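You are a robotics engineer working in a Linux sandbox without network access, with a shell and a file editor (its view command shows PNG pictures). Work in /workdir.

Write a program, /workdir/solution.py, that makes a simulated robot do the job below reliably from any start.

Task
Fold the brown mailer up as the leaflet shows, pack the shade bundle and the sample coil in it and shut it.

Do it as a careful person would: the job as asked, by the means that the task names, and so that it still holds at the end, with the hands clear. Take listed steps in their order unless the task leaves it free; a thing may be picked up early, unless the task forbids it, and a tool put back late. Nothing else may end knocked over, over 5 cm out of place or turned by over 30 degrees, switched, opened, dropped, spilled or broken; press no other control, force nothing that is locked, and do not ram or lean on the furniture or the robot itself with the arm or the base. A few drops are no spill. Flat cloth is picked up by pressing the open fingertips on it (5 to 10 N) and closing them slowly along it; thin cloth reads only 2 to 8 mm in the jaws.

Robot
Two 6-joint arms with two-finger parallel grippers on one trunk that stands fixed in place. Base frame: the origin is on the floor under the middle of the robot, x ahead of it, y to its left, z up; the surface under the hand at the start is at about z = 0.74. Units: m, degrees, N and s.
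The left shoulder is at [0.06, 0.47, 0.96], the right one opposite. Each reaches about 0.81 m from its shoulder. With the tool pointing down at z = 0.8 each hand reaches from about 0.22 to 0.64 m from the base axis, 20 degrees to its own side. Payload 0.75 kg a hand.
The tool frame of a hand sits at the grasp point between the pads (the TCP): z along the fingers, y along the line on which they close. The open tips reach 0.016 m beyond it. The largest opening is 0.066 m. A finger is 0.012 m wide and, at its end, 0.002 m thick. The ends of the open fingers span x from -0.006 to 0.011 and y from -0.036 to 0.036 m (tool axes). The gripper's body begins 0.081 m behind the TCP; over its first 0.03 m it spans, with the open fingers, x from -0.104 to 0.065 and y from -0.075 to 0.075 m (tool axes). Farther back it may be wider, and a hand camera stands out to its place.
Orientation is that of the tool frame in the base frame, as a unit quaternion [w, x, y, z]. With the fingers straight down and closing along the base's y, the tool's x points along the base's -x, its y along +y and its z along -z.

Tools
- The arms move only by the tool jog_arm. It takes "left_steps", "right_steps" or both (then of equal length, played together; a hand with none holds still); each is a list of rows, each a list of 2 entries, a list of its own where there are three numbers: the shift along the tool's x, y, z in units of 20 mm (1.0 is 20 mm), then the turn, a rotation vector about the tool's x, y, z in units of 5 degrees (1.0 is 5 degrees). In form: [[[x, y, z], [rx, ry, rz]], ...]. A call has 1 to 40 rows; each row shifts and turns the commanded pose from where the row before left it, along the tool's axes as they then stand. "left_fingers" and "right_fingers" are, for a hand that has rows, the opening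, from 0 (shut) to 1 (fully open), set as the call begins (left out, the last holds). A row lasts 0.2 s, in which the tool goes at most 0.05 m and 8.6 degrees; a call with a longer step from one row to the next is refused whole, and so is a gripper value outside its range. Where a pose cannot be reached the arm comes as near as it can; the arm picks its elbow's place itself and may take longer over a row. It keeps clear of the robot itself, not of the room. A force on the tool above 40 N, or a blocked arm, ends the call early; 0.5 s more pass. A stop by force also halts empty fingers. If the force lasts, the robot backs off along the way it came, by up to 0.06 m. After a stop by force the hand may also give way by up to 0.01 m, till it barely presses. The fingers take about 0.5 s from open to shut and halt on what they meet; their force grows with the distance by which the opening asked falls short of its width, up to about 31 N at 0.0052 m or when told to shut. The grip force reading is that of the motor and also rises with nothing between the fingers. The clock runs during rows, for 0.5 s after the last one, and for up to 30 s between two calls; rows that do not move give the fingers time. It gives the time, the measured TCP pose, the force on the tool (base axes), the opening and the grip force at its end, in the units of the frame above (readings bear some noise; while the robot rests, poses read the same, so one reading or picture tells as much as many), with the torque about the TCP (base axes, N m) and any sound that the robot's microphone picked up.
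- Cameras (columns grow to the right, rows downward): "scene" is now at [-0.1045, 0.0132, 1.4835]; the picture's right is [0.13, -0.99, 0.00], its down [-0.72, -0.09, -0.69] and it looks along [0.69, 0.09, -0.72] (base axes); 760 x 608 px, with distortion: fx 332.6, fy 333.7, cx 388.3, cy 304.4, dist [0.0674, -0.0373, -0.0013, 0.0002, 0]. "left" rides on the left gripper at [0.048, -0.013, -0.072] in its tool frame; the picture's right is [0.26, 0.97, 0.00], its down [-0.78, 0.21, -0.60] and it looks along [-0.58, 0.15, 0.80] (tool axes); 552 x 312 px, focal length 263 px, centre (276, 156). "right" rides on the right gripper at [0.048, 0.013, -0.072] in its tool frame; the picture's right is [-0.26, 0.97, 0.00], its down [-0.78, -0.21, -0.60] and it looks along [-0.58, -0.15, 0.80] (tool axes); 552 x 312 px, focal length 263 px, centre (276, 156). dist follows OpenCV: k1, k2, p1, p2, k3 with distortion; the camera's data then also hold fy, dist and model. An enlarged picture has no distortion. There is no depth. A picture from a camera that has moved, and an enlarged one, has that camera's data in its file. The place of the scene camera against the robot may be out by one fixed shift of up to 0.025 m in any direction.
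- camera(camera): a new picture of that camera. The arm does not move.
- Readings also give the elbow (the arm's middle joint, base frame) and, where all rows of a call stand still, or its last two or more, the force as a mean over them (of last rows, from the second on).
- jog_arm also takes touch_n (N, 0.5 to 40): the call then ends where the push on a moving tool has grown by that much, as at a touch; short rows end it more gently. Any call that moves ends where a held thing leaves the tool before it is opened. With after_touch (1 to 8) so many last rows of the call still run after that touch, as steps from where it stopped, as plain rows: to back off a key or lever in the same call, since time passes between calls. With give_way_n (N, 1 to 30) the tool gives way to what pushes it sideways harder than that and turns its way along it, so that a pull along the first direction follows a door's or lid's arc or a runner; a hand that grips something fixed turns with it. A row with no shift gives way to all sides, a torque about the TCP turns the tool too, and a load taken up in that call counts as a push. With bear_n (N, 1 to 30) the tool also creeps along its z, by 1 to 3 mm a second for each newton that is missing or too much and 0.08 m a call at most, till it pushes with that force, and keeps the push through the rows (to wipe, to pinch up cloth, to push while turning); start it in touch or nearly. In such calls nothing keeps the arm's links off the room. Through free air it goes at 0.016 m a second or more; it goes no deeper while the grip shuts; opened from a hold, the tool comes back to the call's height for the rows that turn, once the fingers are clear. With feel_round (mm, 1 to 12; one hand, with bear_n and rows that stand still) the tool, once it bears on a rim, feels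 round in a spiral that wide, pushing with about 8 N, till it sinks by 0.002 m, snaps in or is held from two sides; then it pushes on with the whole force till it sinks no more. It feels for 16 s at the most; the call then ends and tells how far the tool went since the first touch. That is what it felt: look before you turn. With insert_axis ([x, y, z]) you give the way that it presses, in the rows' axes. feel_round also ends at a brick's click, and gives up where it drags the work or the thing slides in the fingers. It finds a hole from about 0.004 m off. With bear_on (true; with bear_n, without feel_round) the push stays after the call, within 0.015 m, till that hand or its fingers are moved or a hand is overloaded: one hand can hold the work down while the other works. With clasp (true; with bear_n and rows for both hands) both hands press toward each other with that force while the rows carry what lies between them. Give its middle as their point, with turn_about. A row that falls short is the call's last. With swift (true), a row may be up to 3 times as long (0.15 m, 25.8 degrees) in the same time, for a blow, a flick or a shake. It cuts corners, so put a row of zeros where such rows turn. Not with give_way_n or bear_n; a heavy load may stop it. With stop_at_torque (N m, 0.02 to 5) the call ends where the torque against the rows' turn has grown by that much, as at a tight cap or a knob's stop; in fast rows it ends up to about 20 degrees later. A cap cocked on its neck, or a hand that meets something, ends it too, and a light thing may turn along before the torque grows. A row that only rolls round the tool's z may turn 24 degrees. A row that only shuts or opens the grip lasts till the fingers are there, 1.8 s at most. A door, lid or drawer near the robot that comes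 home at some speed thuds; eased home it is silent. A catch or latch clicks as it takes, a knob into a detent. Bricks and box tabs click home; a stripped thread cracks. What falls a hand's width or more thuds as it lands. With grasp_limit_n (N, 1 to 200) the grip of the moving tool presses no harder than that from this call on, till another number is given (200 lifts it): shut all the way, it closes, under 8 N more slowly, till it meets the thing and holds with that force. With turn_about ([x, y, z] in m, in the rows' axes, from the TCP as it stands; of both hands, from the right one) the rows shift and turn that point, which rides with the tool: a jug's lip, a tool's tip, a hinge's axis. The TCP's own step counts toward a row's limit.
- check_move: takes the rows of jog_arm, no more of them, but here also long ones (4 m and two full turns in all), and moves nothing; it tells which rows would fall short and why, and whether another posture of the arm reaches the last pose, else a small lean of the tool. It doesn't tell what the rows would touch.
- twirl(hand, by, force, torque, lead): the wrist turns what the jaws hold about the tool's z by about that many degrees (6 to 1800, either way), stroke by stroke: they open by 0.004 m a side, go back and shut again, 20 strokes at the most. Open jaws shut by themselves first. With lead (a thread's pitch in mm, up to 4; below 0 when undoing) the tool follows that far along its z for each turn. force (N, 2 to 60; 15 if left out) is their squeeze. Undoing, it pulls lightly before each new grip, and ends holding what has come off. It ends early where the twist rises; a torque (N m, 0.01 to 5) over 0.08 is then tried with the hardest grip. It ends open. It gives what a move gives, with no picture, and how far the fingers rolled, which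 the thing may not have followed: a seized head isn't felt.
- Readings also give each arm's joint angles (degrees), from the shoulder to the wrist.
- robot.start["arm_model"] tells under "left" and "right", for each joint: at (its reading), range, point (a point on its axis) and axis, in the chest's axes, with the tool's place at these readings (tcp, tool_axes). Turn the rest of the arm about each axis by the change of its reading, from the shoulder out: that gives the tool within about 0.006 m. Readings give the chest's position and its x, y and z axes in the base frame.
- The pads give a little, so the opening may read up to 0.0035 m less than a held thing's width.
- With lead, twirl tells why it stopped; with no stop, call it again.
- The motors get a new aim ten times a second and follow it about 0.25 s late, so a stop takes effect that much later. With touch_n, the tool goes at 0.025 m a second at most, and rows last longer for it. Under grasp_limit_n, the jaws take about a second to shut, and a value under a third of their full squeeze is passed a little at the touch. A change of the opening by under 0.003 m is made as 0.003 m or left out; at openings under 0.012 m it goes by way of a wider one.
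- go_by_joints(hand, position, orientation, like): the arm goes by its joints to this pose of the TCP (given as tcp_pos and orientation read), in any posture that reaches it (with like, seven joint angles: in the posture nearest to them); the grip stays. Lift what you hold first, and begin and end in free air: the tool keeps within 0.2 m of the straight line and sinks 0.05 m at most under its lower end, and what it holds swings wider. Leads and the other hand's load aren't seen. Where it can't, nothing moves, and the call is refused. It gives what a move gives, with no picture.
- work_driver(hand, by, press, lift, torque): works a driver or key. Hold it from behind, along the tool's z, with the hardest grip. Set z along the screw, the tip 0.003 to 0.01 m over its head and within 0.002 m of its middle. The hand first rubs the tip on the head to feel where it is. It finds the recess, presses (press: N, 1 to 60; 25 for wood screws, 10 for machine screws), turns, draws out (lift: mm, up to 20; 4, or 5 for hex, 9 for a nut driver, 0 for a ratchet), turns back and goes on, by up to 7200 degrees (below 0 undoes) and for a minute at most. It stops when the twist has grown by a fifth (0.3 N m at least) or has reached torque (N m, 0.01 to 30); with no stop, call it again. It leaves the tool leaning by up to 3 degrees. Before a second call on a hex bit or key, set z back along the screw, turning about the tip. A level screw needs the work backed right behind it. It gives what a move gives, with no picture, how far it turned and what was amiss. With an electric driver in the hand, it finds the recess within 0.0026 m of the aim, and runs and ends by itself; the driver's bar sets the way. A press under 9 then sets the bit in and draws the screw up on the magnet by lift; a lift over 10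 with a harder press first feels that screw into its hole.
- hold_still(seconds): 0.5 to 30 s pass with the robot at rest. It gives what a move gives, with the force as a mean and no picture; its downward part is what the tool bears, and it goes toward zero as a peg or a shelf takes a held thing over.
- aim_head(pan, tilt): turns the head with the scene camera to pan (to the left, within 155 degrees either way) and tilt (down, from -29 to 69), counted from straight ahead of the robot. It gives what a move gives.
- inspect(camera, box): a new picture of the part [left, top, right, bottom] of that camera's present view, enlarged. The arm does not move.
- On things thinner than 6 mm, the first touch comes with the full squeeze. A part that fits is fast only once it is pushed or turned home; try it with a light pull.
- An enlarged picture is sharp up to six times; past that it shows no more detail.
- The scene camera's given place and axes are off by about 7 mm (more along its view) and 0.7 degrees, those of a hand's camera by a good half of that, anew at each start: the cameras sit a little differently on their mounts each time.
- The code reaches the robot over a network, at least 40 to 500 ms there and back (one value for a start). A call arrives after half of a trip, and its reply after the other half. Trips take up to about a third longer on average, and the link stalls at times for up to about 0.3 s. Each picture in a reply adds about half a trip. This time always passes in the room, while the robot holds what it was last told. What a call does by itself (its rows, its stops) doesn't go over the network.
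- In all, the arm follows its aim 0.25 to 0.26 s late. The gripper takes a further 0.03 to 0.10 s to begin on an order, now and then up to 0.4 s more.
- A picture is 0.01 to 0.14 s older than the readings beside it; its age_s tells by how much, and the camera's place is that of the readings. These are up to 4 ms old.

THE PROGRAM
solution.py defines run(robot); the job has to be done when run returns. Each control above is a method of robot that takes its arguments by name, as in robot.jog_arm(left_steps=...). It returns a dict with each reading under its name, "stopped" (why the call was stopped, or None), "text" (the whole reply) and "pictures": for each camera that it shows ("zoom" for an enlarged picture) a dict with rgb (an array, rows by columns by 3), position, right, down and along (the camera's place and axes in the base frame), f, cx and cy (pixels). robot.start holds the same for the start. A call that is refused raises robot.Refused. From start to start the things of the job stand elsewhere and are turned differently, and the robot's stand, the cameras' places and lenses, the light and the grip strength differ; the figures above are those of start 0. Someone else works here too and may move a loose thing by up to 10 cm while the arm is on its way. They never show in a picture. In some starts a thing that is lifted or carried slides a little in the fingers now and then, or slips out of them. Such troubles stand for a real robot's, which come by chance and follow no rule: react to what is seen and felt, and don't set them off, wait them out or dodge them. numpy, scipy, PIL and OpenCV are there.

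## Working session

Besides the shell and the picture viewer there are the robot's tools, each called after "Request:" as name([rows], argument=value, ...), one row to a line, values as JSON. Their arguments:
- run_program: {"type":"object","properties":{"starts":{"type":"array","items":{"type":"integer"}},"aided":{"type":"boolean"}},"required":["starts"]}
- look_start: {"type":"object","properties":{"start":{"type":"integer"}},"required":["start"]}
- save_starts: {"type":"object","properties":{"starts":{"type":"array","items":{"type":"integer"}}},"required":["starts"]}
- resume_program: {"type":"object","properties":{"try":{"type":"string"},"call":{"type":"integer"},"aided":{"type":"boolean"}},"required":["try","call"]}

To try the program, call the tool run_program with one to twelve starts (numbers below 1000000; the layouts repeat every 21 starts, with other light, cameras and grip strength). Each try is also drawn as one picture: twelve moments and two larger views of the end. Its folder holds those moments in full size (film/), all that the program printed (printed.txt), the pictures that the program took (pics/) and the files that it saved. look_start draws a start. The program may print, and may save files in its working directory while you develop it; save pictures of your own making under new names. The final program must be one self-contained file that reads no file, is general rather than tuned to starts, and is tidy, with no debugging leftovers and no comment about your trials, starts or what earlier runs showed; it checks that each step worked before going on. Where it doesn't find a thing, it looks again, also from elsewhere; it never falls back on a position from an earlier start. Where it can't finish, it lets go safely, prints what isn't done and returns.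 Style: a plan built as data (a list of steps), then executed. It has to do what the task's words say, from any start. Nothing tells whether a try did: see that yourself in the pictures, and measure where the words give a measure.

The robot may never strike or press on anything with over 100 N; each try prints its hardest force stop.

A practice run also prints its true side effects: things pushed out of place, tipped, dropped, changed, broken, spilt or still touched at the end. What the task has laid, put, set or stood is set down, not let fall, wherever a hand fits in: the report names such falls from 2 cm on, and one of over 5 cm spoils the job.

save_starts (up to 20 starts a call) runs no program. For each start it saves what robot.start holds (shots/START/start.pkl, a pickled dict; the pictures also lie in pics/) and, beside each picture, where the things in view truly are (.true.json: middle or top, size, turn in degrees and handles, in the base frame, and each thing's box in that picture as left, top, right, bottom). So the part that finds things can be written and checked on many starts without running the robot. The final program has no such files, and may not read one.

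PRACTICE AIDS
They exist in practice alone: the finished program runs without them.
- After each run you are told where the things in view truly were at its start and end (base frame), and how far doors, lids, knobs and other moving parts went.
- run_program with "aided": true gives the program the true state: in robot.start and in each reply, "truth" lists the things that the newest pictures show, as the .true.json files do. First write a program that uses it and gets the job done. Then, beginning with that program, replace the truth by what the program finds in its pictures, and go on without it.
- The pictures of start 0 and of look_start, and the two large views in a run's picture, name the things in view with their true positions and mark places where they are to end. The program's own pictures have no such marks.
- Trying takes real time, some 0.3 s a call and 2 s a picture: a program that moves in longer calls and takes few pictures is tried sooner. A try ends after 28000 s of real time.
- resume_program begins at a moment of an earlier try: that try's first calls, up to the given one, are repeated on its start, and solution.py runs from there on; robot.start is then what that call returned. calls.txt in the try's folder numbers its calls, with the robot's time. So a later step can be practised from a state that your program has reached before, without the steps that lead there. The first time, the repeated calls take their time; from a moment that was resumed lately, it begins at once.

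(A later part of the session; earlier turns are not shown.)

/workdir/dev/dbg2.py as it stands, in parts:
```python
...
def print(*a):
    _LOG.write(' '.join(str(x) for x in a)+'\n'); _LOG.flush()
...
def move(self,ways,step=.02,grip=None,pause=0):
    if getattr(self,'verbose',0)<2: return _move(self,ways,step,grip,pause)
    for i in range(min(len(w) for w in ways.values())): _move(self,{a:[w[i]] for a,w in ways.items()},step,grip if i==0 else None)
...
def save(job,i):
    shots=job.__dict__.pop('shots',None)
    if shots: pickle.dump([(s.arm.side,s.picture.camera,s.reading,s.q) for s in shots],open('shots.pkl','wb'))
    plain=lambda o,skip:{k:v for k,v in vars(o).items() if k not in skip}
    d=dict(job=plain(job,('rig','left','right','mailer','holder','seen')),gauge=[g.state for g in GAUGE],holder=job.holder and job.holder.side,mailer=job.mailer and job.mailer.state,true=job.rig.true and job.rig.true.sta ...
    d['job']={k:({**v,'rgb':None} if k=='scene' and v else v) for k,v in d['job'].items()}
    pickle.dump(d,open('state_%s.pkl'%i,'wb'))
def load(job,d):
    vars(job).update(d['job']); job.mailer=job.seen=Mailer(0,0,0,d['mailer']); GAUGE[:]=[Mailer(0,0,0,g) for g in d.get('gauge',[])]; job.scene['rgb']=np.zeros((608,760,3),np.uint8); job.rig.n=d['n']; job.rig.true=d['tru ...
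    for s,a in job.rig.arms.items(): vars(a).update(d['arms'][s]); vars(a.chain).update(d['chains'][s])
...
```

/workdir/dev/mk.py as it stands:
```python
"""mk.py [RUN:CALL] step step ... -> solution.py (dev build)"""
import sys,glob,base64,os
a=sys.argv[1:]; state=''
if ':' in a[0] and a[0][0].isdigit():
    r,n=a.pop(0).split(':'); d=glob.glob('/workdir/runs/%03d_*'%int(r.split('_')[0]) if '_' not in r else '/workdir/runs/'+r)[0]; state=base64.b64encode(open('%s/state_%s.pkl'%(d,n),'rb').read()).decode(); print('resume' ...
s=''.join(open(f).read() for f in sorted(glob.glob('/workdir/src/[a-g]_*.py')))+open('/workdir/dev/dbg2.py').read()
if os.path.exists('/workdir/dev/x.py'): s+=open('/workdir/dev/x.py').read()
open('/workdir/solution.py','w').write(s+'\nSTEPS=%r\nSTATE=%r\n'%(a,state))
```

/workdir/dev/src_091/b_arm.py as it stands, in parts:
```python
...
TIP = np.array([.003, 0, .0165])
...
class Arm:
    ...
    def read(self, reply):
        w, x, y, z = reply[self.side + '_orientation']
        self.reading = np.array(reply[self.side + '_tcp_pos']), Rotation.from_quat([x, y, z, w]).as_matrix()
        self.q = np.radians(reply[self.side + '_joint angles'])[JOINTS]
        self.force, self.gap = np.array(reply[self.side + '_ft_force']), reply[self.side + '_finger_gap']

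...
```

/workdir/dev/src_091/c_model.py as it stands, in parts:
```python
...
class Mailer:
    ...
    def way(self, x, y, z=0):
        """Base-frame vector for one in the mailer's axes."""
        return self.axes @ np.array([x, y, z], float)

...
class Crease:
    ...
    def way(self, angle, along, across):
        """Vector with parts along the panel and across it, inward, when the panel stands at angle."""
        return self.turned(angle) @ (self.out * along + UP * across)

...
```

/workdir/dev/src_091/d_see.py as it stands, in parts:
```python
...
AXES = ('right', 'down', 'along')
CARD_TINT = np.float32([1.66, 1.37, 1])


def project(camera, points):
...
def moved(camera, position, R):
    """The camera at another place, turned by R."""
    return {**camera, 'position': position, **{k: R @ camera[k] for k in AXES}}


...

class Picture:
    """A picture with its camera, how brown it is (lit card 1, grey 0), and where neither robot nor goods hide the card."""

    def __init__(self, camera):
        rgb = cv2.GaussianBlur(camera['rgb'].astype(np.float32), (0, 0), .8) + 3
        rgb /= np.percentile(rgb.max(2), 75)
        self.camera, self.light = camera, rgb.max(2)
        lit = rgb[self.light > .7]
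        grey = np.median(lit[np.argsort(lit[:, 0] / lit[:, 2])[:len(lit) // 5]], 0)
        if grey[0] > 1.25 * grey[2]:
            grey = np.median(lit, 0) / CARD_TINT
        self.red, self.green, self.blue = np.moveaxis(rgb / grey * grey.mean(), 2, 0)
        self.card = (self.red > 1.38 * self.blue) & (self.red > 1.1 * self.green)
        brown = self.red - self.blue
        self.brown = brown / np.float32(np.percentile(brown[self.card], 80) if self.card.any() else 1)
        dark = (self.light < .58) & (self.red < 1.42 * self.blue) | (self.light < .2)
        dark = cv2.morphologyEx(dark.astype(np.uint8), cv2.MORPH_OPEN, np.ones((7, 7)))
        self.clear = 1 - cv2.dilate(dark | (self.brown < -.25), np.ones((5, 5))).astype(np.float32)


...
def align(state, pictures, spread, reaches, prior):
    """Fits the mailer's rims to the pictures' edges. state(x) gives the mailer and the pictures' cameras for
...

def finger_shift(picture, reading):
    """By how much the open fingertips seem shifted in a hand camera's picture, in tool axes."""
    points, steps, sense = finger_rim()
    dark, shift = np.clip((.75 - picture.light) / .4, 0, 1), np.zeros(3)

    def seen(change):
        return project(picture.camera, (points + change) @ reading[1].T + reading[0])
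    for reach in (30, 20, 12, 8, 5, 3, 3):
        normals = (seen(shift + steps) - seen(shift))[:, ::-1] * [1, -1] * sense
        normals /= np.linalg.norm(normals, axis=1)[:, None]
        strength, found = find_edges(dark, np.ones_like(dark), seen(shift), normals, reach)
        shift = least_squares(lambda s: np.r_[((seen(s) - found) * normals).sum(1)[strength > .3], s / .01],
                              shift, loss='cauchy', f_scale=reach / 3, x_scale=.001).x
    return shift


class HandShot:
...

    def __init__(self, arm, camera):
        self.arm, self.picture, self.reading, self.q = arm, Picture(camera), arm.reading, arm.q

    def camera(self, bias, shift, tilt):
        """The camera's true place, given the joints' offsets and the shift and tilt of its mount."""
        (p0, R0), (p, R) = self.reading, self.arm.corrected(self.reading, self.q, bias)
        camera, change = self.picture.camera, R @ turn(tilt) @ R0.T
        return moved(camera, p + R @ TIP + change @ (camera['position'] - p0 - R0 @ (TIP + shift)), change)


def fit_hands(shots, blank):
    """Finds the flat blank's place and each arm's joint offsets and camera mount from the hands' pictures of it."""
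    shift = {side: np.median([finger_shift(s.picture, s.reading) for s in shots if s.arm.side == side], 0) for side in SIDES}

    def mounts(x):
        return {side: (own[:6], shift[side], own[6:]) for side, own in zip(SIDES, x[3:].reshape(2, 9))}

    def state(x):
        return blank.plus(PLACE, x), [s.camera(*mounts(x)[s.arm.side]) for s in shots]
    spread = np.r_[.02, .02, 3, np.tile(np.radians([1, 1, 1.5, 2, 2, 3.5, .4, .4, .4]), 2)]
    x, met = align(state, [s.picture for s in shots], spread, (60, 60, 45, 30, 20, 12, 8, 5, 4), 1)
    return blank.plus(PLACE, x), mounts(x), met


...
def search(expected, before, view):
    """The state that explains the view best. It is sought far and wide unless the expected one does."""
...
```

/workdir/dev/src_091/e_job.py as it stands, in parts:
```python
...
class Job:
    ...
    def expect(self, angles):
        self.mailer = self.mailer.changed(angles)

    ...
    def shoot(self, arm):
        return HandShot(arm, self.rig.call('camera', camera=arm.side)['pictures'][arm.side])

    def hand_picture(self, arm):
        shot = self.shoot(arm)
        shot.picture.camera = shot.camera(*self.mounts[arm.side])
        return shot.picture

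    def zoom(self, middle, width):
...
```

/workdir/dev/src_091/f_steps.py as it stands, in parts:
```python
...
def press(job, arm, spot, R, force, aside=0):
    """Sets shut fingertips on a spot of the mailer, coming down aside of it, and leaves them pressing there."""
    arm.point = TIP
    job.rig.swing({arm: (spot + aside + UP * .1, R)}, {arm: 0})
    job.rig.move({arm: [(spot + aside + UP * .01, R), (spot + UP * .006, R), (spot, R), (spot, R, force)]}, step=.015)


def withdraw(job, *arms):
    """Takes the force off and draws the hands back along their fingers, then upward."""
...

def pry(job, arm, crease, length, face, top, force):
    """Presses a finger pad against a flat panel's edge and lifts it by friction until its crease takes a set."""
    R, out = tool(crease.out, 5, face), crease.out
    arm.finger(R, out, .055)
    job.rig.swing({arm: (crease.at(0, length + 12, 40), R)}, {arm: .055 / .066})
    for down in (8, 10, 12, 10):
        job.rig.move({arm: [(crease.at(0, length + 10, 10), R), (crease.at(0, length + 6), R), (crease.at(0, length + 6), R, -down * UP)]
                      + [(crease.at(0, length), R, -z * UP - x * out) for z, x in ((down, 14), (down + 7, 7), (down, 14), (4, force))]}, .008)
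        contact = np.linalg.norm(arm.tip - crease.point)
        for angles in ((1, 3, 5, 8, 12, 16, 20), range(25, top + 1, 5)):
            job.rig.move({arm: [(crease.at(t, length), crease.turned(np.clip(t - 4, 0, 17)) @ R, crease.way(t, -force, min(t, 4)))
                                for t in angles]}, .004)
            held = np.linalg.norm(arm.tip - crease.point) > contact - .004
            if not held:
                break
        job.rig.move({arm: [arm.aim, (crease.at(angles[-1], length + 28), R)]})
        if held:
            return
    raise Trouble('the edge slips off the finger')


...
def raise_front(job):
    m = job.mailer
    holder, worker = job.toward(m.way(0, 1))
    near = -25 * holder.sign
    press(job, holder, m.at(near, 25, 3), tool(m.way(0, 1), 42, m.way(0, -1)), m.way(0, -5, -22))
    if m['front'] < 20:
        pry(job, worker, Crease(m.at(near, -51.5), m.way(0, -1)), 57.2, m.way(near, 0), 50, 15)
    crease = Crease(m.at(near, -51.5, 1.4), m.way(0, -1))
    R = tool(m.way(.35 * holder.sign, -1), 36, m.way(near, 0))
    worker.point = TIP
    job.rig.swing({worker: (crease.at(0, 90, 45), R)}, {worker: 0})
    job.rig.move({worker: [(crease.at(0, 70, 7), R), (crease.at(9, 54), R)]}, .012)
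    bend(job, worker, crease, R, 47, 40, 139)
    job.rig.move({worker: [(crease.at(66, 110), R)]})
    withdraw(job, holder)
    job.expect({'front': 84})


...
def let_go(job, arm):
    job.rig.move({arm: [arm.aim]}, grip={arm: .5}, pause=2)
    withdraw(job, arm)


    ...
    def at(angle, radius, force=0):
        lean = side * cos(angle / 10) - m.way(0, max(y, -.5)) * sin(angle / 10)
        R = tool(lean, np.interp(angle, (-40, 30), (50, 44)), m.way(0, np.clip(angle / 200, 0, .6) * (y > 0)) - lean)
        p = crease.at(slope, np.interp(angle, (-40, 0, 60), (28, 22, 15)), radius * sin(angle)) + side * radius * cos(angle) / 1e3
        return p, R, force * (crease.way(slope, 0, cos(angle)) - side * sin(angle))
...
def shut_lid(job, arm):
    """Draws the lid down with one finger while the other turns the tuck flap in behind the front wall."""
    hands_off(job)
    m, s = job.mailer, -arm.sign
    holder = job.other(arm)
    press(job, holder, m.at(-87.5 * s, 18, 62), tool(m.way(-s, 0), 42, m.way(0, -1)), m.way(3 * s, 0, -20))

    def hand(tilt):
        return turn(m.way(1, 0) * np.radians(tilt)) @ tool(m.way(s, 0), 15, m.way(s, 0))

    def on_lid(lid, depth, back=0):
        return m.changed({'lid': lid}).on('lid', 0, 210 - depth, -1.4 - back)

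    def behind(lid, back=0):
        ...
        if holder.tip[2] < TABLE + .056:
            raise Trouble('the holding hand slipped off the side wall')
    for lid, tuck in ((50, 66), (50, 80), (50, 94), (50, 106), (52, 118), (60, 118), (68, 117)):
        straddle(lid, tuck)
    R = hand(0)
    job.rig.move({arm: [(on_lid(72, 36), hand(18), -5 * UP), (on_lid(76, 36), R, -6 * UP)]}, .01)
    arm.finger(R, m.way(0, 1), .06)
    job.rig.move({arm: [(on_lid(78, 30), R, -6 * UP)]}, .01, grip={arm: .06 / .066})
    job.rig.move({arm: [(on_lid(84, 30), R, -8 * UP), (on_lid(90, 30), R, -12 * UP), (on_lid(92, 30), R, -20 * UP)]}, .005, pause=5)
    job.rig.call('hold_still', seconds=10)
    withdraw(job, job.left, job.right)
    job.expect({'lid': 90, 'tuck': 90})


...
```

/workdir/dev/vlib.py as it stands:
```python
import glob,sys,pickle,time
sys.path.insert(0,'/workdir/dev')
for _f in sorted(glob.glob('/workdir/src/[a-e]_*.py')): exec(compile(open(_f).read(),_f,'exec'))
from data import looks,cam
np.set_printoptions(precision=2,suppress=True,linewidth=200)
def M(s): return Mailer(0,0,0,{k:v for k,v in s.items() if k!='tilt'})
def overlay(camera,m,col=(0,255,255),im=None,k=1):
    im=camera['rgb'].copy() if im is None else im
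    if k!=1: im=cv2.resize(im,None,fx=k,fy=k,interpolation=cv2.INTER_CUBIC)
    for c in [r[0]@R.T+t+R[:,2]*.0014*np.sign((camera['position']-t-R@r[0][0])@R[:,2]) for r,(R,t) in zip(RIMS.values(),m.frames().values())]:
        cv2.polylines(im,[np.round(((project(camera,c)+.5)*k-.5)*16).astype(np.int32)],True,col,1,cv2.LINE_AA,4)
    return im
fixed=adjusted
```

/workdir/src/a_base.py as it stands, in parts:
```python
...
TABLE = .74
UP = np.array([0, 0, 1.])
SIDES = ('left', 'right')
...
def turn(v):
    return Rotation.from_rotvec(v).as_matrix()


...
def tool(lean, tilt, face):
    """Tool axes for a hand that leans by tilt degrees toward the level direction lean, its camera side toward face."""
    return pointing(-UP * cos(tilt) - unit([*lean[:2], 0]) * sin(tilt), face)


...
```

```bash
cd /workdir; for d in runs/089_* runs/091_*; do echo -n "${d:5} "; sed -n '/shut the lid/,$p' $d/log.txt | grep -E '^~\[' | grep -E ' r \[' | python3 -c "
import sys,re
L=[l for l in sys.stdin]
o=[]
for l in L:
    m=re.search(r' r \[([^\]]*)\] e\[([^\]]*)\] F\[([^\]]*)\]',l); t=re.search(r'Rt=(\d+)',l); lid=re.search(r'Lid=(-?\d+)',l)
    if m: p=m.group(1).split(); o.append((p[0],p[2],t and t.group(1),lid and lid.group(1)))
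o=[x for x in o if 50<int(x[1])<75]
print(' '.join('%s,%s/%s@%s'%x for x in [o[0],o[1],o[2],o[4],o[8],o[-3],o[-1]]))
"; done
```

```text
089_start22 85,62/94@-45 85,62/94@-45 85,62/94@-27 85,62/94@21 86,62/94@52 86,62/94@77 86,62/94@91
089_start23 84,60/94@-42 83,60/95@-42 83,60/95@-25 83,60/95@21 83,60/95@52 84,60/95@78 83,59/95@91
089_start24 84,60/95@-45 84,60/95@-45 84,60/95@-26 84,60/95@20 84,60/95@53 84,60/95@77 84,60/95@91
089_start25 87,62/95@-44 88,62/95@-44 88,62/95@-26 88,62/95@20 88,62/95@53 87,62/95@76 87,62/95@91
089_start26 87,63/91@-42 87,63/92@-42 87,62/92@-24 87,62/93@19 87,62/93@55 87,62/94@78 87,62/94@91
089_start27 88,61/95@-44 88,61/95@-44 88,61/95@-25 88,61/95@21 88,61/95@54 87,61/95@78 87,61/95@91
089_start28 089_start29 87,62/94@-43 87,62/94@-43 87,62/94@-25 87,62/94@18 87,62/94@50 87,62/94@76 87,62/94@91
091_start30 88,62/92@-44 88,61/95@-44 88,61/95@-25 87,61/95@20 87,61/95@53 87,61/95@78 87,61/95@91
091_start31 86,62/95@-43 87,61/95@-43 87,61/95@-24 87,61/95@19 87,61/95@51 87,61/95@76 87,61/95@91
091_start32 86,63/90@-44 86,62/94@-44 86,62/94@-24 86,62/94@18 86,62/94@53 86,62/95@76 86,62/95@91
091_start33 89,62/94@-45 89,62/94@-45 88,62/94@-26 88,62/94@23 88,62/94@54 88,62/94@77 88,62/94@91
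091_start34 89,63/89@-42 89,63/89@-42 89,63/89@-25 89,63/89@18 89,63/89@51 89,63/89@75 89,63/89@91
091_start35 85,61/95@-42 85,61/95@-42 85,61/95@-24 85,61/95@20 85,61/95@51 85,61/95@75 85,61/95@91
091_start36 88,62/89@-44 87,62/89@-44 88,62/89@-26 88,62/89@20 87,62/89@53 87,62/90@78 87,62/90@91
091_start37 84,60/95@-44 85,60/95@-44 85,60/95@-25 85,60/95@20 83,60/95@52 83,60/95@77 83,60/95@91
091_start38 87,62/89@-44 87,62/92@-44 87,62/94@-26 87,62/94@18 87,62/94@52 87,62/94@76 87,61/94@91
091_start39 87,61/94@-45 87,61/94@-45 87,61/94@-27 87,61/94@20 87,61/94@53 86,61/94@77 86,61/94@91
091_start40 89,61/94@-44 88,61/94@-44 88,61/94@-25 88,61/94@21 88,61/94@51 88,61/94@76 88,61/94@91
091_start42 86,60/95@-44 86,60/95@-44 86,60/95@-26 86,60/95@17 86,60/95@51 85,60/95@76 85,60/95@91Traceback (most recent call last):
  File "<string>", line 9, in <module>
    print(' '.join('%s,%s/%s@%s'%x for x in [o[0],o[1],o[2],o[4],o[8],o[-3],o[-1]]))
                                             ~^^^
IndexError: list index out of range
```

```bash
cd /workdir; sed -n '/shut the lid/,$p' runs/091_start33/log.txt | cut -c1-210; cat dev/vh.py dev/vl.py
```

```text
== 367 shut the lid
~[368] r [ 41 -51 36] e[ 1 0 -2] F[ 1 -1 -3] M(361,-0,-88.4) F=90 B=90 Lid=-45 T=62 Lfe=89 Lbe=89 Lo=90 Lt=88 Li=91 Lw=100 Rfe=89 Rbe=89 Ro=90 Rt=89 Ri=90 Rw=100
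~[369] r [ 70 -51 129] e[ 3 0 -3] F[ 0 0 -4] M(361,-0,-88.3) F=90 B=90 Lid=-45 T=62 Lfe=89 Lbe=89 Lo=90 Lt=88 Li=91 Lw=100 Rfe=89 Rbe=89 Ro=90 Rt=89 Ri=90 Rw=100
~[370] r [329 -39 230] e[0 1 0] F[-2 4 1] M(361,-0,-88.4) F=90 B=90 Lid=-45 T=62 Lfe=89 Lbe=89 Lo=90 Lt=88 Li=91 Lw=100 Rfe=89 Rbe=89 Ro=90 Rt=89 Ri=90 Rw=100
[371] look 0.76 e(-0.3 1.4 -0.5)  M(361,-0,-88.4) F=90 B=90 Lid=-45 T=62 Lfe=89 Lbe=89 Lo=90 Lt=88 Li=91 Lw=100 Rfe=89 Rbe=89 Ro=90 Rt=89 Ri=90 Rw=100 bundle coil
~[372] r [ 90 20 160] e[ 2 1 -2] F[ 3 -5 2] M(361,-0,-88.3) F=90 B=90 Lid=-45 T=62 Lfe=89 Lbe=89 Lo=90 Lt=88 Li=91 Lw=100 Rfe=89 Rbe=89 Ro=90 Rt=89 Ri=90 Rw=100
~[373] r [89 18 62] e[ 1 -1 0] F[ 1 2 15] M(361,-0,-88.3) F=90 B=90 Lid=-45 T=62 Lfe=89 Lbe=89 Lo=90 Lt=88 Li=91 Lw=100 Rfe=90 Rbe=90 Ro=90 Rt=94 Ri=85 Rw=100
~[374] l [-29 140 190] e[ 0 -1 0] F[-6 -7 -2] r [89 18 62] e[ 1 -1 0] F[ 1 1 16] M(361,-0,-88.3) F=90 B=90 Lid=-45 T=62 Lfe=89 Lbe=89 Lo=90 Lt=88 Li=91 Lw=100 Rfe=90 Rbe=90 Ro=90 Rt=94 Ri=85 Rw=100
~[375] l [ 0 95 136] e[-1 2 1] F[ 9 8 -1] r [88 18 62] e[ 1 -1 0] F[ 0 1 16] M(361,-0,-88.3) F=90 B=90 Lid=-26 T=62 Lfe=89 Lbe=89 Lo=90 Lt=88 Li=91 Lw=100 Rfe=90 Rbe=90 Ro=90 Rt=94 Ri=85 Rw=100
~[376] l [ -1 57 145] e[-1 4 2] F[8 8 0] r [88 18 62] e[ 1 -1 0] F[ 1 1 16] M(361,-0,-88.3) F=90 B=91 Lid=-4 T=62 Lfe=89 Lbe=89 Lo=90 Lt=88 Li=91 Lw=100 Rfe=90 Rbe=90 Ro=90 Rt=94 Ri=85 Rw=100
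~[377] l [ 0 18 138] e[ 0 -6 -1] F[-1 0 -1] r [88 18 62] e[ 1 -1 0] F[ 1 0 16] M(361,-0,-88.3) F=90 B=91 Lid=23 T=62 Lfe=89 Lbe=89 Lo=90 Lt=88 Li=91 Lw=100 Rfe=90 Rbe=90 Ro=90 Rt=94 Ri=85 Rw=100
~[378] l [ -1 -6 107] e[ 0 -3 0] F[-5 -3 3] r [88 18 62] e[ 1 -1 0] F[ 1 1 15] M(361,-0,-88.3) F=90 B=91 Lid=51 T=62 Lfe=89 Lbe=89 Lo=90 Lt=88 Li=91 Lw=99 Rfe=90 Rbe=90 Ro=90 Rt=94 Ri=85 Rw=100
~[379] l [ -1 2 100] e[-1 -2 -2] F[-5 -5 3] r [88 17 62] e[ 1 -1 0] F[ 1 2 16] M(361,-0,-88.3) F=90 B=91 Lid=52 T=65 Lfe=89 Lbe=89 Lo=90 Lt=88 Li=91 Lw=99 Rfe=90 Rbe=90 Ro=90 Rt=94 Ri=85 Rw=100
~[380] l [ 0 2 100] e[ 0 -1 -1] F[6 3 0] r [88 17 62] e[ 1 -1 0] F[ 0 1 16] M(361,-0,-88.3) F=90 B=91 Lid=52 T=79 Lfe=89 Lbe=89 Lo=90 Lt=88 Li=91 Lw=99 Rfe=90 Rbe=90 Ro=90 Rt=94 Ri=85 Rw=100
~[381] l [ 1 1 100] e[ 1 -3 -2] F[6 2 1] r [88 17 62] e[ 1 -1 0] F[ 0 2 15] M(361,-0,-88.3) F=90 B=91 Lid=54 T=91 Lfe=89 Lbe=89 Lo=90 Lt=88 Li=91 Lw=99 Rfe=90 Rbe=90 Ro=90 Rt=94 Ri=85 Rw=100
~[382] l [ 1 -1 100] e[ 1 -4 -1] F[6 1 1] r [88 17 62] e[ 1 -1 0] F[ 1 2 16] M(361,-0,-88.3) F=90 B=91 Lid=55 T=102 Lfe=89 Lbe=89 Lo=90 Lt=88 Li=91 Lw=99 Rfe=90 Rbe=90 Ro=90 Rt=94 Ri=85 Rw=100
~[383] l [ 1 -3 99] e[ 2 -5 0] F[5 0 1] r [88 17 62] e[ 1 -1 0] F[ 1 2 16] M(361,-0,-88.3) F=90 B=90 Lid=57 T=113 Lfe=89 Lbe=89 Lo=90 Lt=88 Li=91 Lw=99 Rfe=90 Rbe=90 Ro=90 Rt=94 Ri=85 Rw=100
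~[384] l [ 1 -7 93] e[ 2 -4 1] F[ 1 -1 3] r [88 17 62] e[ 1 -1 0] F[ 1 2 16] M(361,-0,-88.3) F=90 B=90 Lid=63 T=113 Lfe=89 Lbe=89 Lo=90 Lt=88 Li=91 Lw=99 Rfe=90 Rbe=90 Ro=90 Rt=94 Ri=85 Rw=100
~[385] l [ 2 -10 85] e[ 2 -3 0] F[ 1 -1 4] r [88 17 62] e[ 1 -1 0] F[ 1 1 16] M(361,-0,-88.3) F=90 B=90 Lid=69 T=112 Lfe=89 Lbe=89 Lo=90 Lt=88 Li=91 Lw=99 Rfe=90 Rbe=90 Ro=90 Rt=94 Ri=85 Rw=100
~[386] l [ 1 -12 76] e[ 2 -2 0] F[-4 -4 3] r [88 17 62] e[ 1 -1 0] F[ 0 1 16] M(361,-0,-88.3) F=90 B=91 Lid=77 T=100 Lfe=89 Lbe=89 Lo=90 Lt=88 Li=91 Lw=99 Rfe=90 Rbe=90 Ro=90 Rt=94 Ri=85 Rw=100
~[387] l [ -4 -12 72] e[-3 4 -3] F[5 5 0] r [88 17 62] e[ 1 -1 0] F[ 1 1 16] M(361,-0,-88.3) F=90 B=91 Lid=80 T=98 Lfe=89 Lbe=89 Lo=90 Lt=88 Li=91 Lw=99 Rfe=90 Rbe=90 Ro=90 Rt=94 Ri=85 Rw=100
~[388] l [ -4 -15 59] e[-4 3 1] F[ 0 3 18] r [88 17 62] e[ 1 -1 0] F[ 1 2 15] M(361,-0,-88.3) F=89 B=91 Lid=91 T=88 Lfe=89 Lbe=89 Lo=90 Lt=88 Li=91 Lw=99 Rfe=90 Rbe=90 Ro=90 Rt=94 Ri=85 Rw=100
~[390] l [-15 -17 138] e[-1 0 0] F[-1 0 -3] r [121 20 125] e[ 1 1 -2] F[-4 4 -2] M(361,-1,-88.3) F=89 B=91 Lid=91 T=88 Lfe=89 Lbe=89 Lo=90 Lt=88 Li=91 Lw=99 Rfe=89 Rbe=90 Ro=90 Rt=94 Ri=85 Rw=100
~[391] l [-331 -22 230] e[1 1 0] F[2 5 0] r [328 -37 230] e[1 1 0] F[-2 4 0] M(361,-1,-88.7) F=89 B=91 Lid=91 T=88 Lfe=89 Lbe=90 Lo=90 Lt=88 Li=91 Lw=99 Rfe=89 Rbe=90 Ro=90 Rt=94 Ri=85 Rw=100
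[392] look 0.88 e(-0.7 1.2 -0.3)  M(361,-1,-88.7) F=89 B=91 Lid=91 T=88 Lfe=89 Lbe=90 Lo=90 Lt=88 Li=91 Lw=99 Rfe=89 Rbe=90 Ro=90 Rt=94 Ri=85 Rw=100
"""vh.py 'pattern' : redo the calibrations offline"""
exec(open('/workdir/dev/vlib.py').read())
for d in sorted(glob.glob('/workdir/runs/'+sys.argv[1])):
    F=sorted(glob.glob(d+'/state_*.pkl'),key=lambda f:int(f.split('_')[-1][:-4])); st=pickle.load(open(F[0],'rb')); arms={}
    for side in SIDES:
        a=Arm.__new__(Arm); vars(a).update(st['arms'][side]); a.chain=Chain.__new__(Chain); vars(a.chain).update(st['chains'][side]); arms[side]=a
    shots=[]
    for side,c,reading,q in pickle.load(open(d+'/shots.pkl','rb')):
        arms[side].reading,arms[side].q=reading,q; shots.append(HandShot(arms[side],c))
    m=M(st['mailer']); B=fit_hands(shots,m); l=pickle.load(open(d+'/looks.pkl','rb'))[0]
    bad=fit_hands(shots,m.plus(PLACE,(.03,.03,10)))
    print(d[-7:],'hands %.2f scene %.2f | from far %.2f off %.0f'%(B[2],fit_scene_camera(B[0],View(cam(l)))[1],bad[2],1e3*np.linalg.norm(bad[0].at(0,0)-B[0].at(0,0))),end='; ',flush=True)
"""vl.py 'pattern' [from:to] : redo the saved looks offline, list those that differ from the truth"""
exec(open('/workdir/dev/vlib.py').read())
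import glob,pickle
SH=lambda n:''.join(w[0] for w in n.split()) if ' ' in n else n
A,B=map(int,(sys.argv[2] if len(sys.argv)>2 else '0:9999').split(':'))
for f in sorted(glob.glob('/workdir/runs/%s/looks.pkl'%sys.argv[1])):
    print(f.split('/')[-2])
    for l in pickle.load(open(f,'rb')):
        if l['kind']!='look' or not A<=l['n']<=B: continue
        v=View(cam(l)); t=M(l['true']); t0=time.time(); b,q=refine(search(M(l['guess']),M(l['before']),v),v)
        lim={n:22 if 'ear' in n else 3 if n=='back' else 12 if n[-3:] in('top','ner') else 6 if n=='lid' else 10 for n in FLAPS}
        bad=[n for n in FLAPS if abs(b[n]-t[n])>lim[n]]; d=t.local(b.at(0,0))
        if bad or q<.7 or np.abs(d).max()>3 or B<9999: print('  %d %s q%.2f %.1fs misfit %.0f/%.0f'%(l['n'],l['step'][:24],q,time.time()-t0,v.misfit(b),v.misfit(t)),d[:2].round(1),' '.join('%s %.0f/%.0f'%(SH(n),b[n],t[n]) for n in bad))
```

```bash
cd /workdir; python3 - <<'EOF'
import re
p='src/d_see.py'; s=open(p).read()
s=s.replace("CARD_TINT = np.float32([1.66, 1.37, 1])\n","")
s=s.replace('''class Picture:
    """A picture with its camera, how brown it is (lit card 1, grey 0), and where neither robot nor goods hide the card."""

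    def __init__(self, camera):
        rgb = cv2.GaussianBlur(camera['rgb'].astype(np.float32), (0, 0), .8) + 3
        rgb /= np.percentile(rgb.max(2), 75)
        self.camera, self.light = camera, rgb.max(2)
        lit = rgb[self.light > .7]
        grey = np.median(lit[np.argsort(lit[:, 0] / lit[:, 2])[:len(lit) // 5]], 0)
        if grey[0] > 1.25 * grey[2]:
            grey = np.median(lit, 0) / CARD_TINT
        self.red, self.green, self.blue = np.moveaxis(rgb / grey * grey.mean(), 2, 0)
''','''def exposed(camera):
    """A camera's picture, smoothed and scaled so that its well lit parts are near 1."""
    rgb = cv2.GaussianBlur(camera['rgb'].astype(np.float32), (0, 0), .8) + 3
    return rgb / np.percentile(rgb.max(2), 75)


def table_colour(rgb):
    """The colour of the least brown among the lit pixels, which is the grey table's if enough of it shows."""
    lit = rgb[rgb.max(2) > .7]
    return np.median(lit[np.argsort(lit[:, 0] / lit[:, 2])[:len(lit) // 5]], 0)


class Picture:
    """A picture with its camera, how brown it is (lit card 1, grey 0), and where neither robot nor goods hide the card."""

    def __init__(self, camera, grey=None):
        rgb = exposed(camera)
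        grey = table_colour(rgb) if grey is None else grey
        self.camera, self.light = camera, rgb.max(2)
        self.red, self.green, self.blue = np.moveaxis(rgb / grey * grey.mean(), 2, 0)
''')
s=s.replace('''def finger_shift(picture, reading):''','''def finger_shift(shot):''')
s=s.replace('''    dark, shift = np.clip((.75 - picture.light) / .4, 0, 1), np.zeros(3)

    def seen(change):
        return project(picture.camera, (points + change) @ reading[1].T + reading[0])''','''    dark, shift = np.clip((.75 - exposed(shot.taken).max(2)) / .4, 0, 1), np.zeros(3)

    def seen(change):
        return project(shot.taken, (points + change) @ shot.reading[1].T + shot.reading[0])''')
s=s.replace('''    def __init__(self, arm, camera):
        self.arm, self.picture, self.reading, self.q = arm, Picture(camera), arm.reading, arm.q
''','''    def __init__(self, arm, taken):
        self.arm, self.taken, self.reading, self.q = arm, taken, arm.reading, arm.q
''')
s=s.replace('''        camera, change = self.picture.camera, R @ turn(tilt) @ R0.T
        return moved(camera, p + R @ TIP + change @ (camera['position'] - p0 - R0 @ (TIP + shift)), change)''','''        change = R @ turn(tilt) @ R0.T
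        return moved(self.taken, p + R @ TIP + change @ (self.taken['position'] - p0 - R0 @ (TIP + shift)), change)''')
s=s.replace('''    shift = {side: np.median([finger_shift(s.picture, s.reading) for s in shots if s.arm.side == side], 0) for side in SIDES}
''','''    shift, grey = {}, {}
    for side in SIDES:
        own = [s for s in shots if s.arm.side == side]
        shift[side] = np.median([finger_shift(s) for s in own], 0)
        grey[side] = min((table_colour(exposed(s.taken)) for s in own), key=lambda colour: colour[0] / colour[2])
''')
s=s.replace("x, met = align(state, [s.picture for s in shots], spread, (60, 60, 45, 30, 20, 12, 8, 5, 4), 1)","x, met = align(state, [Picture(s.taken, grey[s.arm.side]) for s in shots], spread, (60, 60, 45, 30, 20, 12, 8, 5, 4), 1)")
open(p,'w').write(s)
p='src/e_job.py'; s=open(p).read()
s=s.replace('''        shot = self.shoot(arm)
        shot.picture.camera = shot.camera(*self.mounts[arm.side])
        return shot.picture
''','''        return Picture(self.shoot(arm).camera(*self.mounts[arm.side]))
''')
open(p,'w').write(s)
p='dev/dbg2.py'; s=open(p).read()
s=s.replace("s.picture.camera","s.taken"); open(p,'w').write(s)
p='src/f_steps.py'; s=open(p).read()
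s=s.replace("press(job, holder, m.at(-87.5 * s, 18, 62), tool(m.way(-s, 0), 42, m.way(0, -1)), m.way(3 * s, 0, -20))","press(job, holder, m.at(-88.5 * s, 18, 62), tool(m.way(-s, 0), 42, m.way(0, -1)), m.way(1.5 * s, 0, -15))")
s=s.replace('''    job.rig.move({arm: [(on_lid(84, 30), R, -8 * UP)''','''    withdraw(job, holder)
    job.rig.move({arm: [(on_lid(84, 30), R, -8 * UP)''')
s=s.replace('''    withdraw(job, job.left, job.right)
    job.expect({'lid': 90''','''    withdraw(job, arm)
    job.expect({'lid': 90''')
open(p,'w').write(s)
EOF
grep -n "withdraw(job" src/f_steps.py; cat dev/vlib.py; export OMP_NUM_THREADS=1; time python3 dev/vh.py '091_start3[0-7]'
```

```text
96:def withdraw(job, *arms):
156:    withdraw(job, holder)
186:    withdraw(job, holder)
200:    withdraw(job, holder)
218:    withdraw(job, arm)
373:    withdraw(job, arm)
552:    withdraw(job, holder)
555:    withdraw(job, arm)
575:            withdraw(job, arm)
import glob,sys,pickle,time
sys.path.insert(0,'/workdir/dev')
for _f in sorted(glob.glob('/workdir/src/[a-e]_*.py')): exec(compile(open(_f).read(),_f,'exec'))
from data import looks,cam
np.set_printoptions(precision=2,suppress=True,linewidth=200)
def M(s): return Mailer(0,0,0,{k:v for k,v in s.items() if k!='tilt'})
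def overlay(camera,m,col=(0,255,255),im=None,k=1):
    im=camera['rgb'].copy() if im is None else im
    if k!=1: im=cv2.resize(im,None,fx=k,fy=k,interpolation=cv2.INTER_CUBIC)
    for c in [r[0]@R.T+t+R[:,2]*.0014*np.sign((camera['position']-t-R@r[0][0])@R[:,2]) for r,(R,t) in zip(RIMS.values(),m.frames().values())]:
        cv2.polylines(im,[np.round(((project(camera,c)+.5)*k-.5)*16).astype(np.int32)],True,col,1,cv2.LINE_AA,4)
    return im
fixed=adjusted
start30 hands 0.96 scene 0.97 | from far 0.96 off 0; start31 hands 0.95 scene 0.97 | from far 0.95 off 0; start32 hands 0.96 scene 0.95 | from far 0.96 off 1; start33 hands 0.96 scene 0.97 | from far 0.96 off 1; start34 hands 0.97 scene 0.96 | from far 0.97 off 1; start35 hands 0.96 scene 0.97 | from far 0.96 off 1; start36 hands 0.97 scene 0.97 | from far 0.97 off 1; start37 hands 0.93 scene 0.96 | from far 0.92 off 2; 
real	0m50.273s
user	0m49.199s
sys	0m1.425s
```

```bash
cd /workdir; python3 - <<'EOF'
p='src/f_steps.py'; s=open(p).read()
a=s.index('def withdraw(job, *arms):'); b=s.index('def pry(')
s=s[:a]+'''def withdraw(job, arm):
    """Takes the force off and draws the hand back along its fingers, then upward."""
    p, R = arm.aim
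    job.rig.move({arm: [(p, R), (p - R[:, 2] * .03, R), (p - R[:, 2] * .05 + UP * max(.02, TABLE + .09 - p[2]), R)]})


'''+s[b:]
open(p,'w').write(s)
EOF
cat > dev/col3.py <<'EOF'
import pickle,glob,numpy as np,cv2,json,sys
np.set_printoptions(precision=2,suppress=True,linewidth=200)
R={c:[] for c in('scene','left','right')}
for n in range(200,300):
    s=pickle.load(open(f'shots/{n}/start.pkl','rb'))
    for c in R:
        g=s['pictures'][c]['rgb'].astype(np.float32).mean(2); b=cv2.GaussianBlur(g,(0,0),1.5); lit=b>90
        noise=np.median(np.abs(g-b)[lit]) if lit.any() else 0
        gr=lambda im:np.hypot(cv2.Sobel(im,cv2.CV_32F,1,0),cv2.Sobel(im,cv2.CV_32F,0,1))
        g0,g1=gr(g),gr(cv2.GaussianBlur(g,(0,0),2)); k=(g1>np.percentile(g1,99))
        R[c].append((n,noise,np.percentile(g0[k],80)/np.percentile(g1[k],80),s['pictures'][c]['f'],*s['pictures'][c]['position']))
for c,r in R.items():
    r=np.array(r); print(c)
    for i,name in enumerate(('noise','sharp','f','x','y','z')[:6 if c=='scene' else 3]):
        v=r[:,i+1]; o=np.argsort(v); print('  %-6s'%name,np.percentile(v,[0,5,50,95,100]),r[o[:3],0].astype(int),r[o[-3:],0].astype(int))
EOF
python3 dev/col3.py; python3 dev/mk.py plan
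```

```text
scene
  noise  [0.44 0.47 0.98 1.56 1.62] [228 252 276] [287 224 271]
  sharp  [2.2  2.25 2.53 2.77 2.81] [214 275 288] [269 218 239]
  f      [330.6  331.7  347.95 393.84 399.2 ] [201 294 211] [232 248 230]
  x      [-0.14 -0.13 -0.12 -0.1  -0.1 ] [227 221 220] [280 204 246]
  y      [-0.03 -0.02 -0.    0.02  0.03] [270 250 279] [272 274 211]
  z      [1.45 1.45 1.47 1.48 1.49] [227 220 257] [297 280 246]
left
  noise  [0.52 0.57 0.93 1.66 2.07] [207 256 212] [234 261 246]
  sharp  [1.82 1.92 2.48 3.09 3.31] [207 289 263] [229 234 281]
  f      [262.6 262.6 262.6 262.6 262.6] [200 201 202] [297 298 299]
right
  noise  [0.48 0.6  0.95 1.66 1.8 ] [225 233 267] [232 221 257]
  sharp  [1.84 1.95 2.54 3.04 3.32] [286 213 228] [226 205 261]
  f      [262.6 262.6 262.6 262.6 262.6] [200 201 202] [297 298 299]
```

Request:
run_program(starts=[102,105,228,264,217,239,290,208,221,271,246,207], aided=true)

```text
start 102: the program ran to its end; ended at 1148 s after 439 calls; force stops 0; side effects: none; picture: runs/098_start102/film.png
truly, at the start (base frame, m): brown mailer middle [0.365, -0.017, 0.741], turned 138.0 degrees; shade bundle middle [0.504, -0.343, 0.748], turned 154.0 degrees; brown mailer inside top [0.363, -0.02, 0.743], turned 138.0 degrees; sample coil middle [0.425, 0.289, 0.749], turned 170.0 degrees; brown mailer left back ear middle [0.396, -0.151, 0.741], turned to 0.0 degrees (shut 90.0, open 0.0); brown mailer left lid wing middle [0.335, -0.206, 0.741], turned to 0.0 degrees (shut 90.0, open 0.0); brown mailer right front ear middle [0.335, 0.117, 0.741], turned to -0.0 degrees (shut 90.0, open 0.0); brown mailer front wall middle [0.419, 0.043, 0.741], turned to 0.0 degrees (shut 90.0, open 0.0); brown mailer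 left outer wall middle [0.457, -0.099, 0.741], turned to -0.0 degrees (shut 90.0, open 0.0); brown mailer back wall middle [0.311, -0.077, 0.741], turned to -0.0 degrees (shut 90.0, open 0.0); brown mailer lid middle [0.258, -0.137, 0.741], turned to -0.0 degrees (shut 90.0, open 0.0); brown mailer left wall top middle [0.481, -0.121, 0.741], turned to -0.0 degrees (shut 90.0, open 0.0); brown mailer left inner wall middle [0.505, -0.142, 0.741], turned to -0.0 degrees (shut 90.0, open 0.0); brown mailer right outer wall middle [0.274, 0.065, 0.741], turned to -0.0 degrees (shut 90.0, open 0.0); brown mailer right wall top middle [0.249, 0.087, 0.741], turned to -0.0 degrees (shut 90.0, open 0.0); brown mailer tuck flap middle [0.208, -0.193, 0.741], turned to -0.0 degrees (shut 90.0, open 0.0)
truly, at the end (base frame, m): brown mailer middle [0.322, 0.033, 0.741], turned -90.0 degrees; sample coil middle [0.327, 0.036, 0.769], turned -99.0 degrees; brown mailer left wall top middle [0.321, 0.123, 0.801], turned to 87.5 degrees (shut 90.0, open 0.0); brown mailer left outer wall middle [0.321, 0.127, 0.771], turned to 89.5 degrees (shut 90.0, open 0.0); brown mailer left inner wall middle [0.321, 0.119, 0.772], turned to 91.8 degrees (shut 90.0, open 0.0); brown mailer left front ear middle [0.292, 0.123, 0.77], turned to 89.4 degrees (shut 90.0, open 0.0); brown mailer left lid wing middle [0.322, 0.111, 0.777], turned to 100.2 degrees (shut 90.0, open 0.0); brown mailer right wall top middle [0.322, -0.057, 0.8], turned to 90.5 degrees (shut 90.0, open 0.0); brown mailer right outer wall middle [0.322, -0.061, 0.771], turned to 89.5 degrees (shut 90.0, open 0.0); brown mailer right front ear middle [0.293, -0.057, 0.77], turned to 89.4 degrees (shut 90.0, open 0.0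); brown mailer right inner wall middle [0.322, -0.053, 0.772], turned to 88.8 degrees (shut 90.0, open 0.0); brown mailer right lid wing middle [0.323, -0.046, 0.777], turned to 99.3 degrees (shut 90.0, open 0.0); brown mailer lid middle [0.322, 0.033, 0.798], turned to 91.4 degrees (shut 90.0, open 0.0); brown mailer back wall middle [0.372, 0.033, 0.771], turned to 91.3 degrees (shut 90.0, open 0.0); brown mailer front wall middle [0.27, 0.033, 0.771], turned to 89.1 degrees (shut 90.0, open 0.0); brown mailer tuck flap middle [0.273, 0.033, 0.77], turned to 88.2 degrees (shut 90.0, open 0.0)
truly, parts that move: brown mailer left back ear turns from 90 (shut) to 0 (open) degrees: 0 at the start, -70.6 to 164.8 on the way, 89.5 at the end; brown mailer left lid wing turns from 90 (shut) to 0 (open) degrees: 0 at the start, -2.1 to 172 on the way, 100.2 at the end; brown mailer right front ear turns from 90 (shut) to 0 (open) degrees: -0 at the start, -15.6 to 154.8 on the way, 89.4 at the end; brown mailer front wall turns from 90 (shut) to 0 (open) degrees: 0 at the start, 0 to 142.1 on the way, 89.1 at the end; brown mailer left outer wall turns from 90 (shut) to 0 (open) degrees: -0 at the start, -0 to 90.5 on the way, 89.5 at the end; brown mailer back wall turns from 90 (shut) to 0 (open) degrees: -0 at the start, -0.5 to 158.6 on the way, 91.3 at the end; brown mailer lid turns from 90 (shut) to 0 (open) degrees: -0 at the start, -75.7 to 91.4 on the way, 91.4 at the end; brown mailer left wall top turns from 90 (shut) to 0 (open) degrees: -0 at the start, -0 to 98.4 on the way, 87.5 at the end

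start 105: the program ran to its end; ended at 1048 s after 411 calls; force stops 0; side effects: none; picture: runs/098_start105/film.png
truly, at the start (base frame, m): brown mailer middle [0.385, -0.103, 0.741], turned -122.0 degrees; shade bundle middle [0.428, -0.404, 0.748], turned -104.0 degrees; brown mailer inside top [0.388, -0.105, 0.743], turned -122.0 degrees; sample coil middle [0.318, 0.335, 0.749], turned 111.0 degrees; brown mailer right lid wing middle [0.466, -0.276, 0.741], turned to 0.0 degrees (shut 90.0, open 0.0); brown mailer left front ear middle [0.377, 0.035, 0.741], turned to -0.0 degrees (shut 90.0, open 0.0); brown mailer right back ear middle [0.392, -0.24, 0.741], turned to 0.0 degrees (shut 90.0, open 0.0); brown mailer lid middle [0.521, -0.188, 0.741], turned to -0.0 degrees (shut 90.0, open 0.0); brown mailer tuck flap middle [0.585, -0.228, 0.741], turned to -0.0 degrees (shut 90.0, open 0.0); brown mailer left wall top middle [0.468, 0.029, 0.741], turned to -0.0 degrees (shut 90.0, open 0.0); brown mailer left outer wall middle [0.45, 0.002, 0.741], turned to -0.0 degrees (shut 90.0, open 0.0); brown mailer left inner wall middle [0.485, 0.056, 0.741], turned to -0.0 degrees (shut 90.0, open 0.0); brown mailer front wall middle [0.317, -0.06, 0.741], turned to 0.0 degrees (shut 90.0, open 0.0); brown mailer right wall top middle [0.302, -0.234, 0.741], turned to -0.0 degrees (shut 90.0, open 0.0); brown mailer right inner wall middle [0.285, -0.262, 0.741], turned to -0.0 degrees (shut 90.0, open 0.0); brown mailer right outer wall middle [0.319, -0.207, 0.741], turned to -0.0 degrees (shut 90.0, open 0.0)
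truly, at the end (base frame, m): brown mailer middle [0.352, -0.007, 0.741], turned -90.0 degrees; sample coil middle [0.355, -0.007, 0.769], turned -158.0 degrees; brown mailer right wall top middle [0.351, -0.098, 0.801], turned to 88.8 degrees (shut 90.0, open 0.0); brown mailer left wall top middle [0.352, 0.083, 0.801], turned to 88.4 degrees (shut 90.0, open 0.0); brown mailer right outer wall middle [0.351, -0.101, 0.771], turned to 89.5 degrees (shut 90.0, open 0.0); brown mailer left outer wall middle [0.352, 0.086, 0.771], turned to 89.5 degrees (shut 90.0, open 0.0); brown mailer right front ear middle [0.322, -0.097, 0.77], turned to 89.4 degrees (shut 90.0, open 0.0); brown mailer left front ear middle [0.323, 0.083, 0.77], turned to 89.4 degrees (shut 90.0, open 0.0); brown mailer right inner wall middle [0.351, -0.094, 0.772], turned to 90.5 degrees (shut 90.0, open 0.0); brown mailer left inner wall middle [0.352, 0.079, 0.772], turned to 90.9 degrees (shut 90.0, open 0.0); brown mailer right lid wing middle [0.352, -0.086, 0.777], turned to 99.3 degrees (shut 90.0, open 0.0); brown mailer left lid wing middle [0.353, 0.071, 0.777], turned to 99.1 degrees (shut 90.0, open 0.0); brown mailer lid middle [0.352, -0.007, 0.798], turned to 91.4 degrees (shut 90.0, open 0.0); brown mailer front wall middle [0.3, -0.007, 0.771], turned to 89.2 degrees (shut 90.0, open 0.0); brown mailer tuck flap middle [0.303, -0.007, 0.77], turned to 88.2 degrees (shut 90.0, open 0.0); brown mailer back wall middle [0.402, -0.008, 0.771], turned to 91.3 degrees (shut 90.0, open 0.0)
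truly, parts that move: brown mailer right lid wing turns from 90 (shut) to 0 (open) degrees: 0 at the start, -12.9 to 172 on the way, 99.3 at the end; brown mailer left front ear turns from 90 (shut) to 0 (open) degrees: -0 at the start, -27.9 to 153.9 on the way, 89.4 at the end; brown mailer right back ear turns from 90 (shut) to 0 (open) degrees: 0 at the start, -73.7 to 161.7 on the way, 89.5 at the end; brown mailer lid turns from 90 (shut) to 0 (open) degrees: -0 at the start, -75.7 to 91.4 on the way, 91.4 at the end; brown mailer tuck flap turns from 90 (shut) to 0 (open) degrees: -0 at the start, -0 to 118.5 on the way, 88.2 at the end; brown mailer left wall top turns from 90 (shut) to 0 (open) degrees: -0 at the start, -0 to 99.1 on the way, 88.4 at the end; brown mailer left outer wall turns from 90 (shut) to 0 (open) degrees: -0 at the start, -0 to 90.5 on the way, 89.5 at the end; brown mailer left inner wall turns from 90 (shut) to 0 (open) degrees: -0 at the start, -0 to 108.9 on the way, 90.9 at the end

start 228: the program ran to its end; ended at 1019 s after 408 calls; force stops 0; side effects: none; picture: runs/098_start228/film.png
truly, at the start (base frame, m): brown mailer middle [0.365, -0.017, 0.741], turned 138.0 degrees; shade bundle middle [0.504, -0.343, 0.748], turned 154.0 degrees; brown mailer inside top [0.363, -0.02, 0.743], turned 138.0 degrees; sample coil middle [0.425, 0.289, 0.749], turned 170.0 degrees; brown mailer back wall middle [0.311, -0.077, 0.741], turned to -0.0 degrees (shut 90.0, open 0.0); brown mailer lid middle [0.258, -0.137, 0.741], turned to -0.0 degrees (shut 90.0, open 0.0); brown mailer left lid wing middle [0.335, -0.206, 0.741], turned to 0.0 degrees (shut 90.0, open 0.0); brown mailer left back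 ear middle [0.396, -0.151, 0.741], turned to 0.0 degrees (shut 90.0, open 0.0); brown mailer tuck flap middle [0.208, -0.193, 0.741], turned to -0.0 degrees (shut 90.0, open 0.0); brown mailer left outer wall middle [0.457, -0.099, 0.741], turned to -0.0 degrees (shut 90.0, open 0.0); brown mailer right front ear middle [0.335, 0.117, 0.741], turned to -0.0 degrees (shut 90.0, open 0.0); brown mailer left wall top middle [0.481, -0.121, 0.741], turned to -0.0 degrees (shut 90.0, open 0.0); brown mailer right outer wall middle [0.274, 0.065, 0.741], turned to -0.0 degrees (shut 90.0, open 0.0); brown mailer right back ear middle [0.229, -0.001, 0.741], turned to 0.0 degrees (shut 90.0, open 0.0); brown mailer right wall top middle [0.249, 0.087, 0.741], turned to -0.0 degrees (shut 90.0, open 0.0); brown mailer right inner wall middle [0.225, 0.108, 0.741], turned to -0.0 degrees (shut 90.0, open 0.0)
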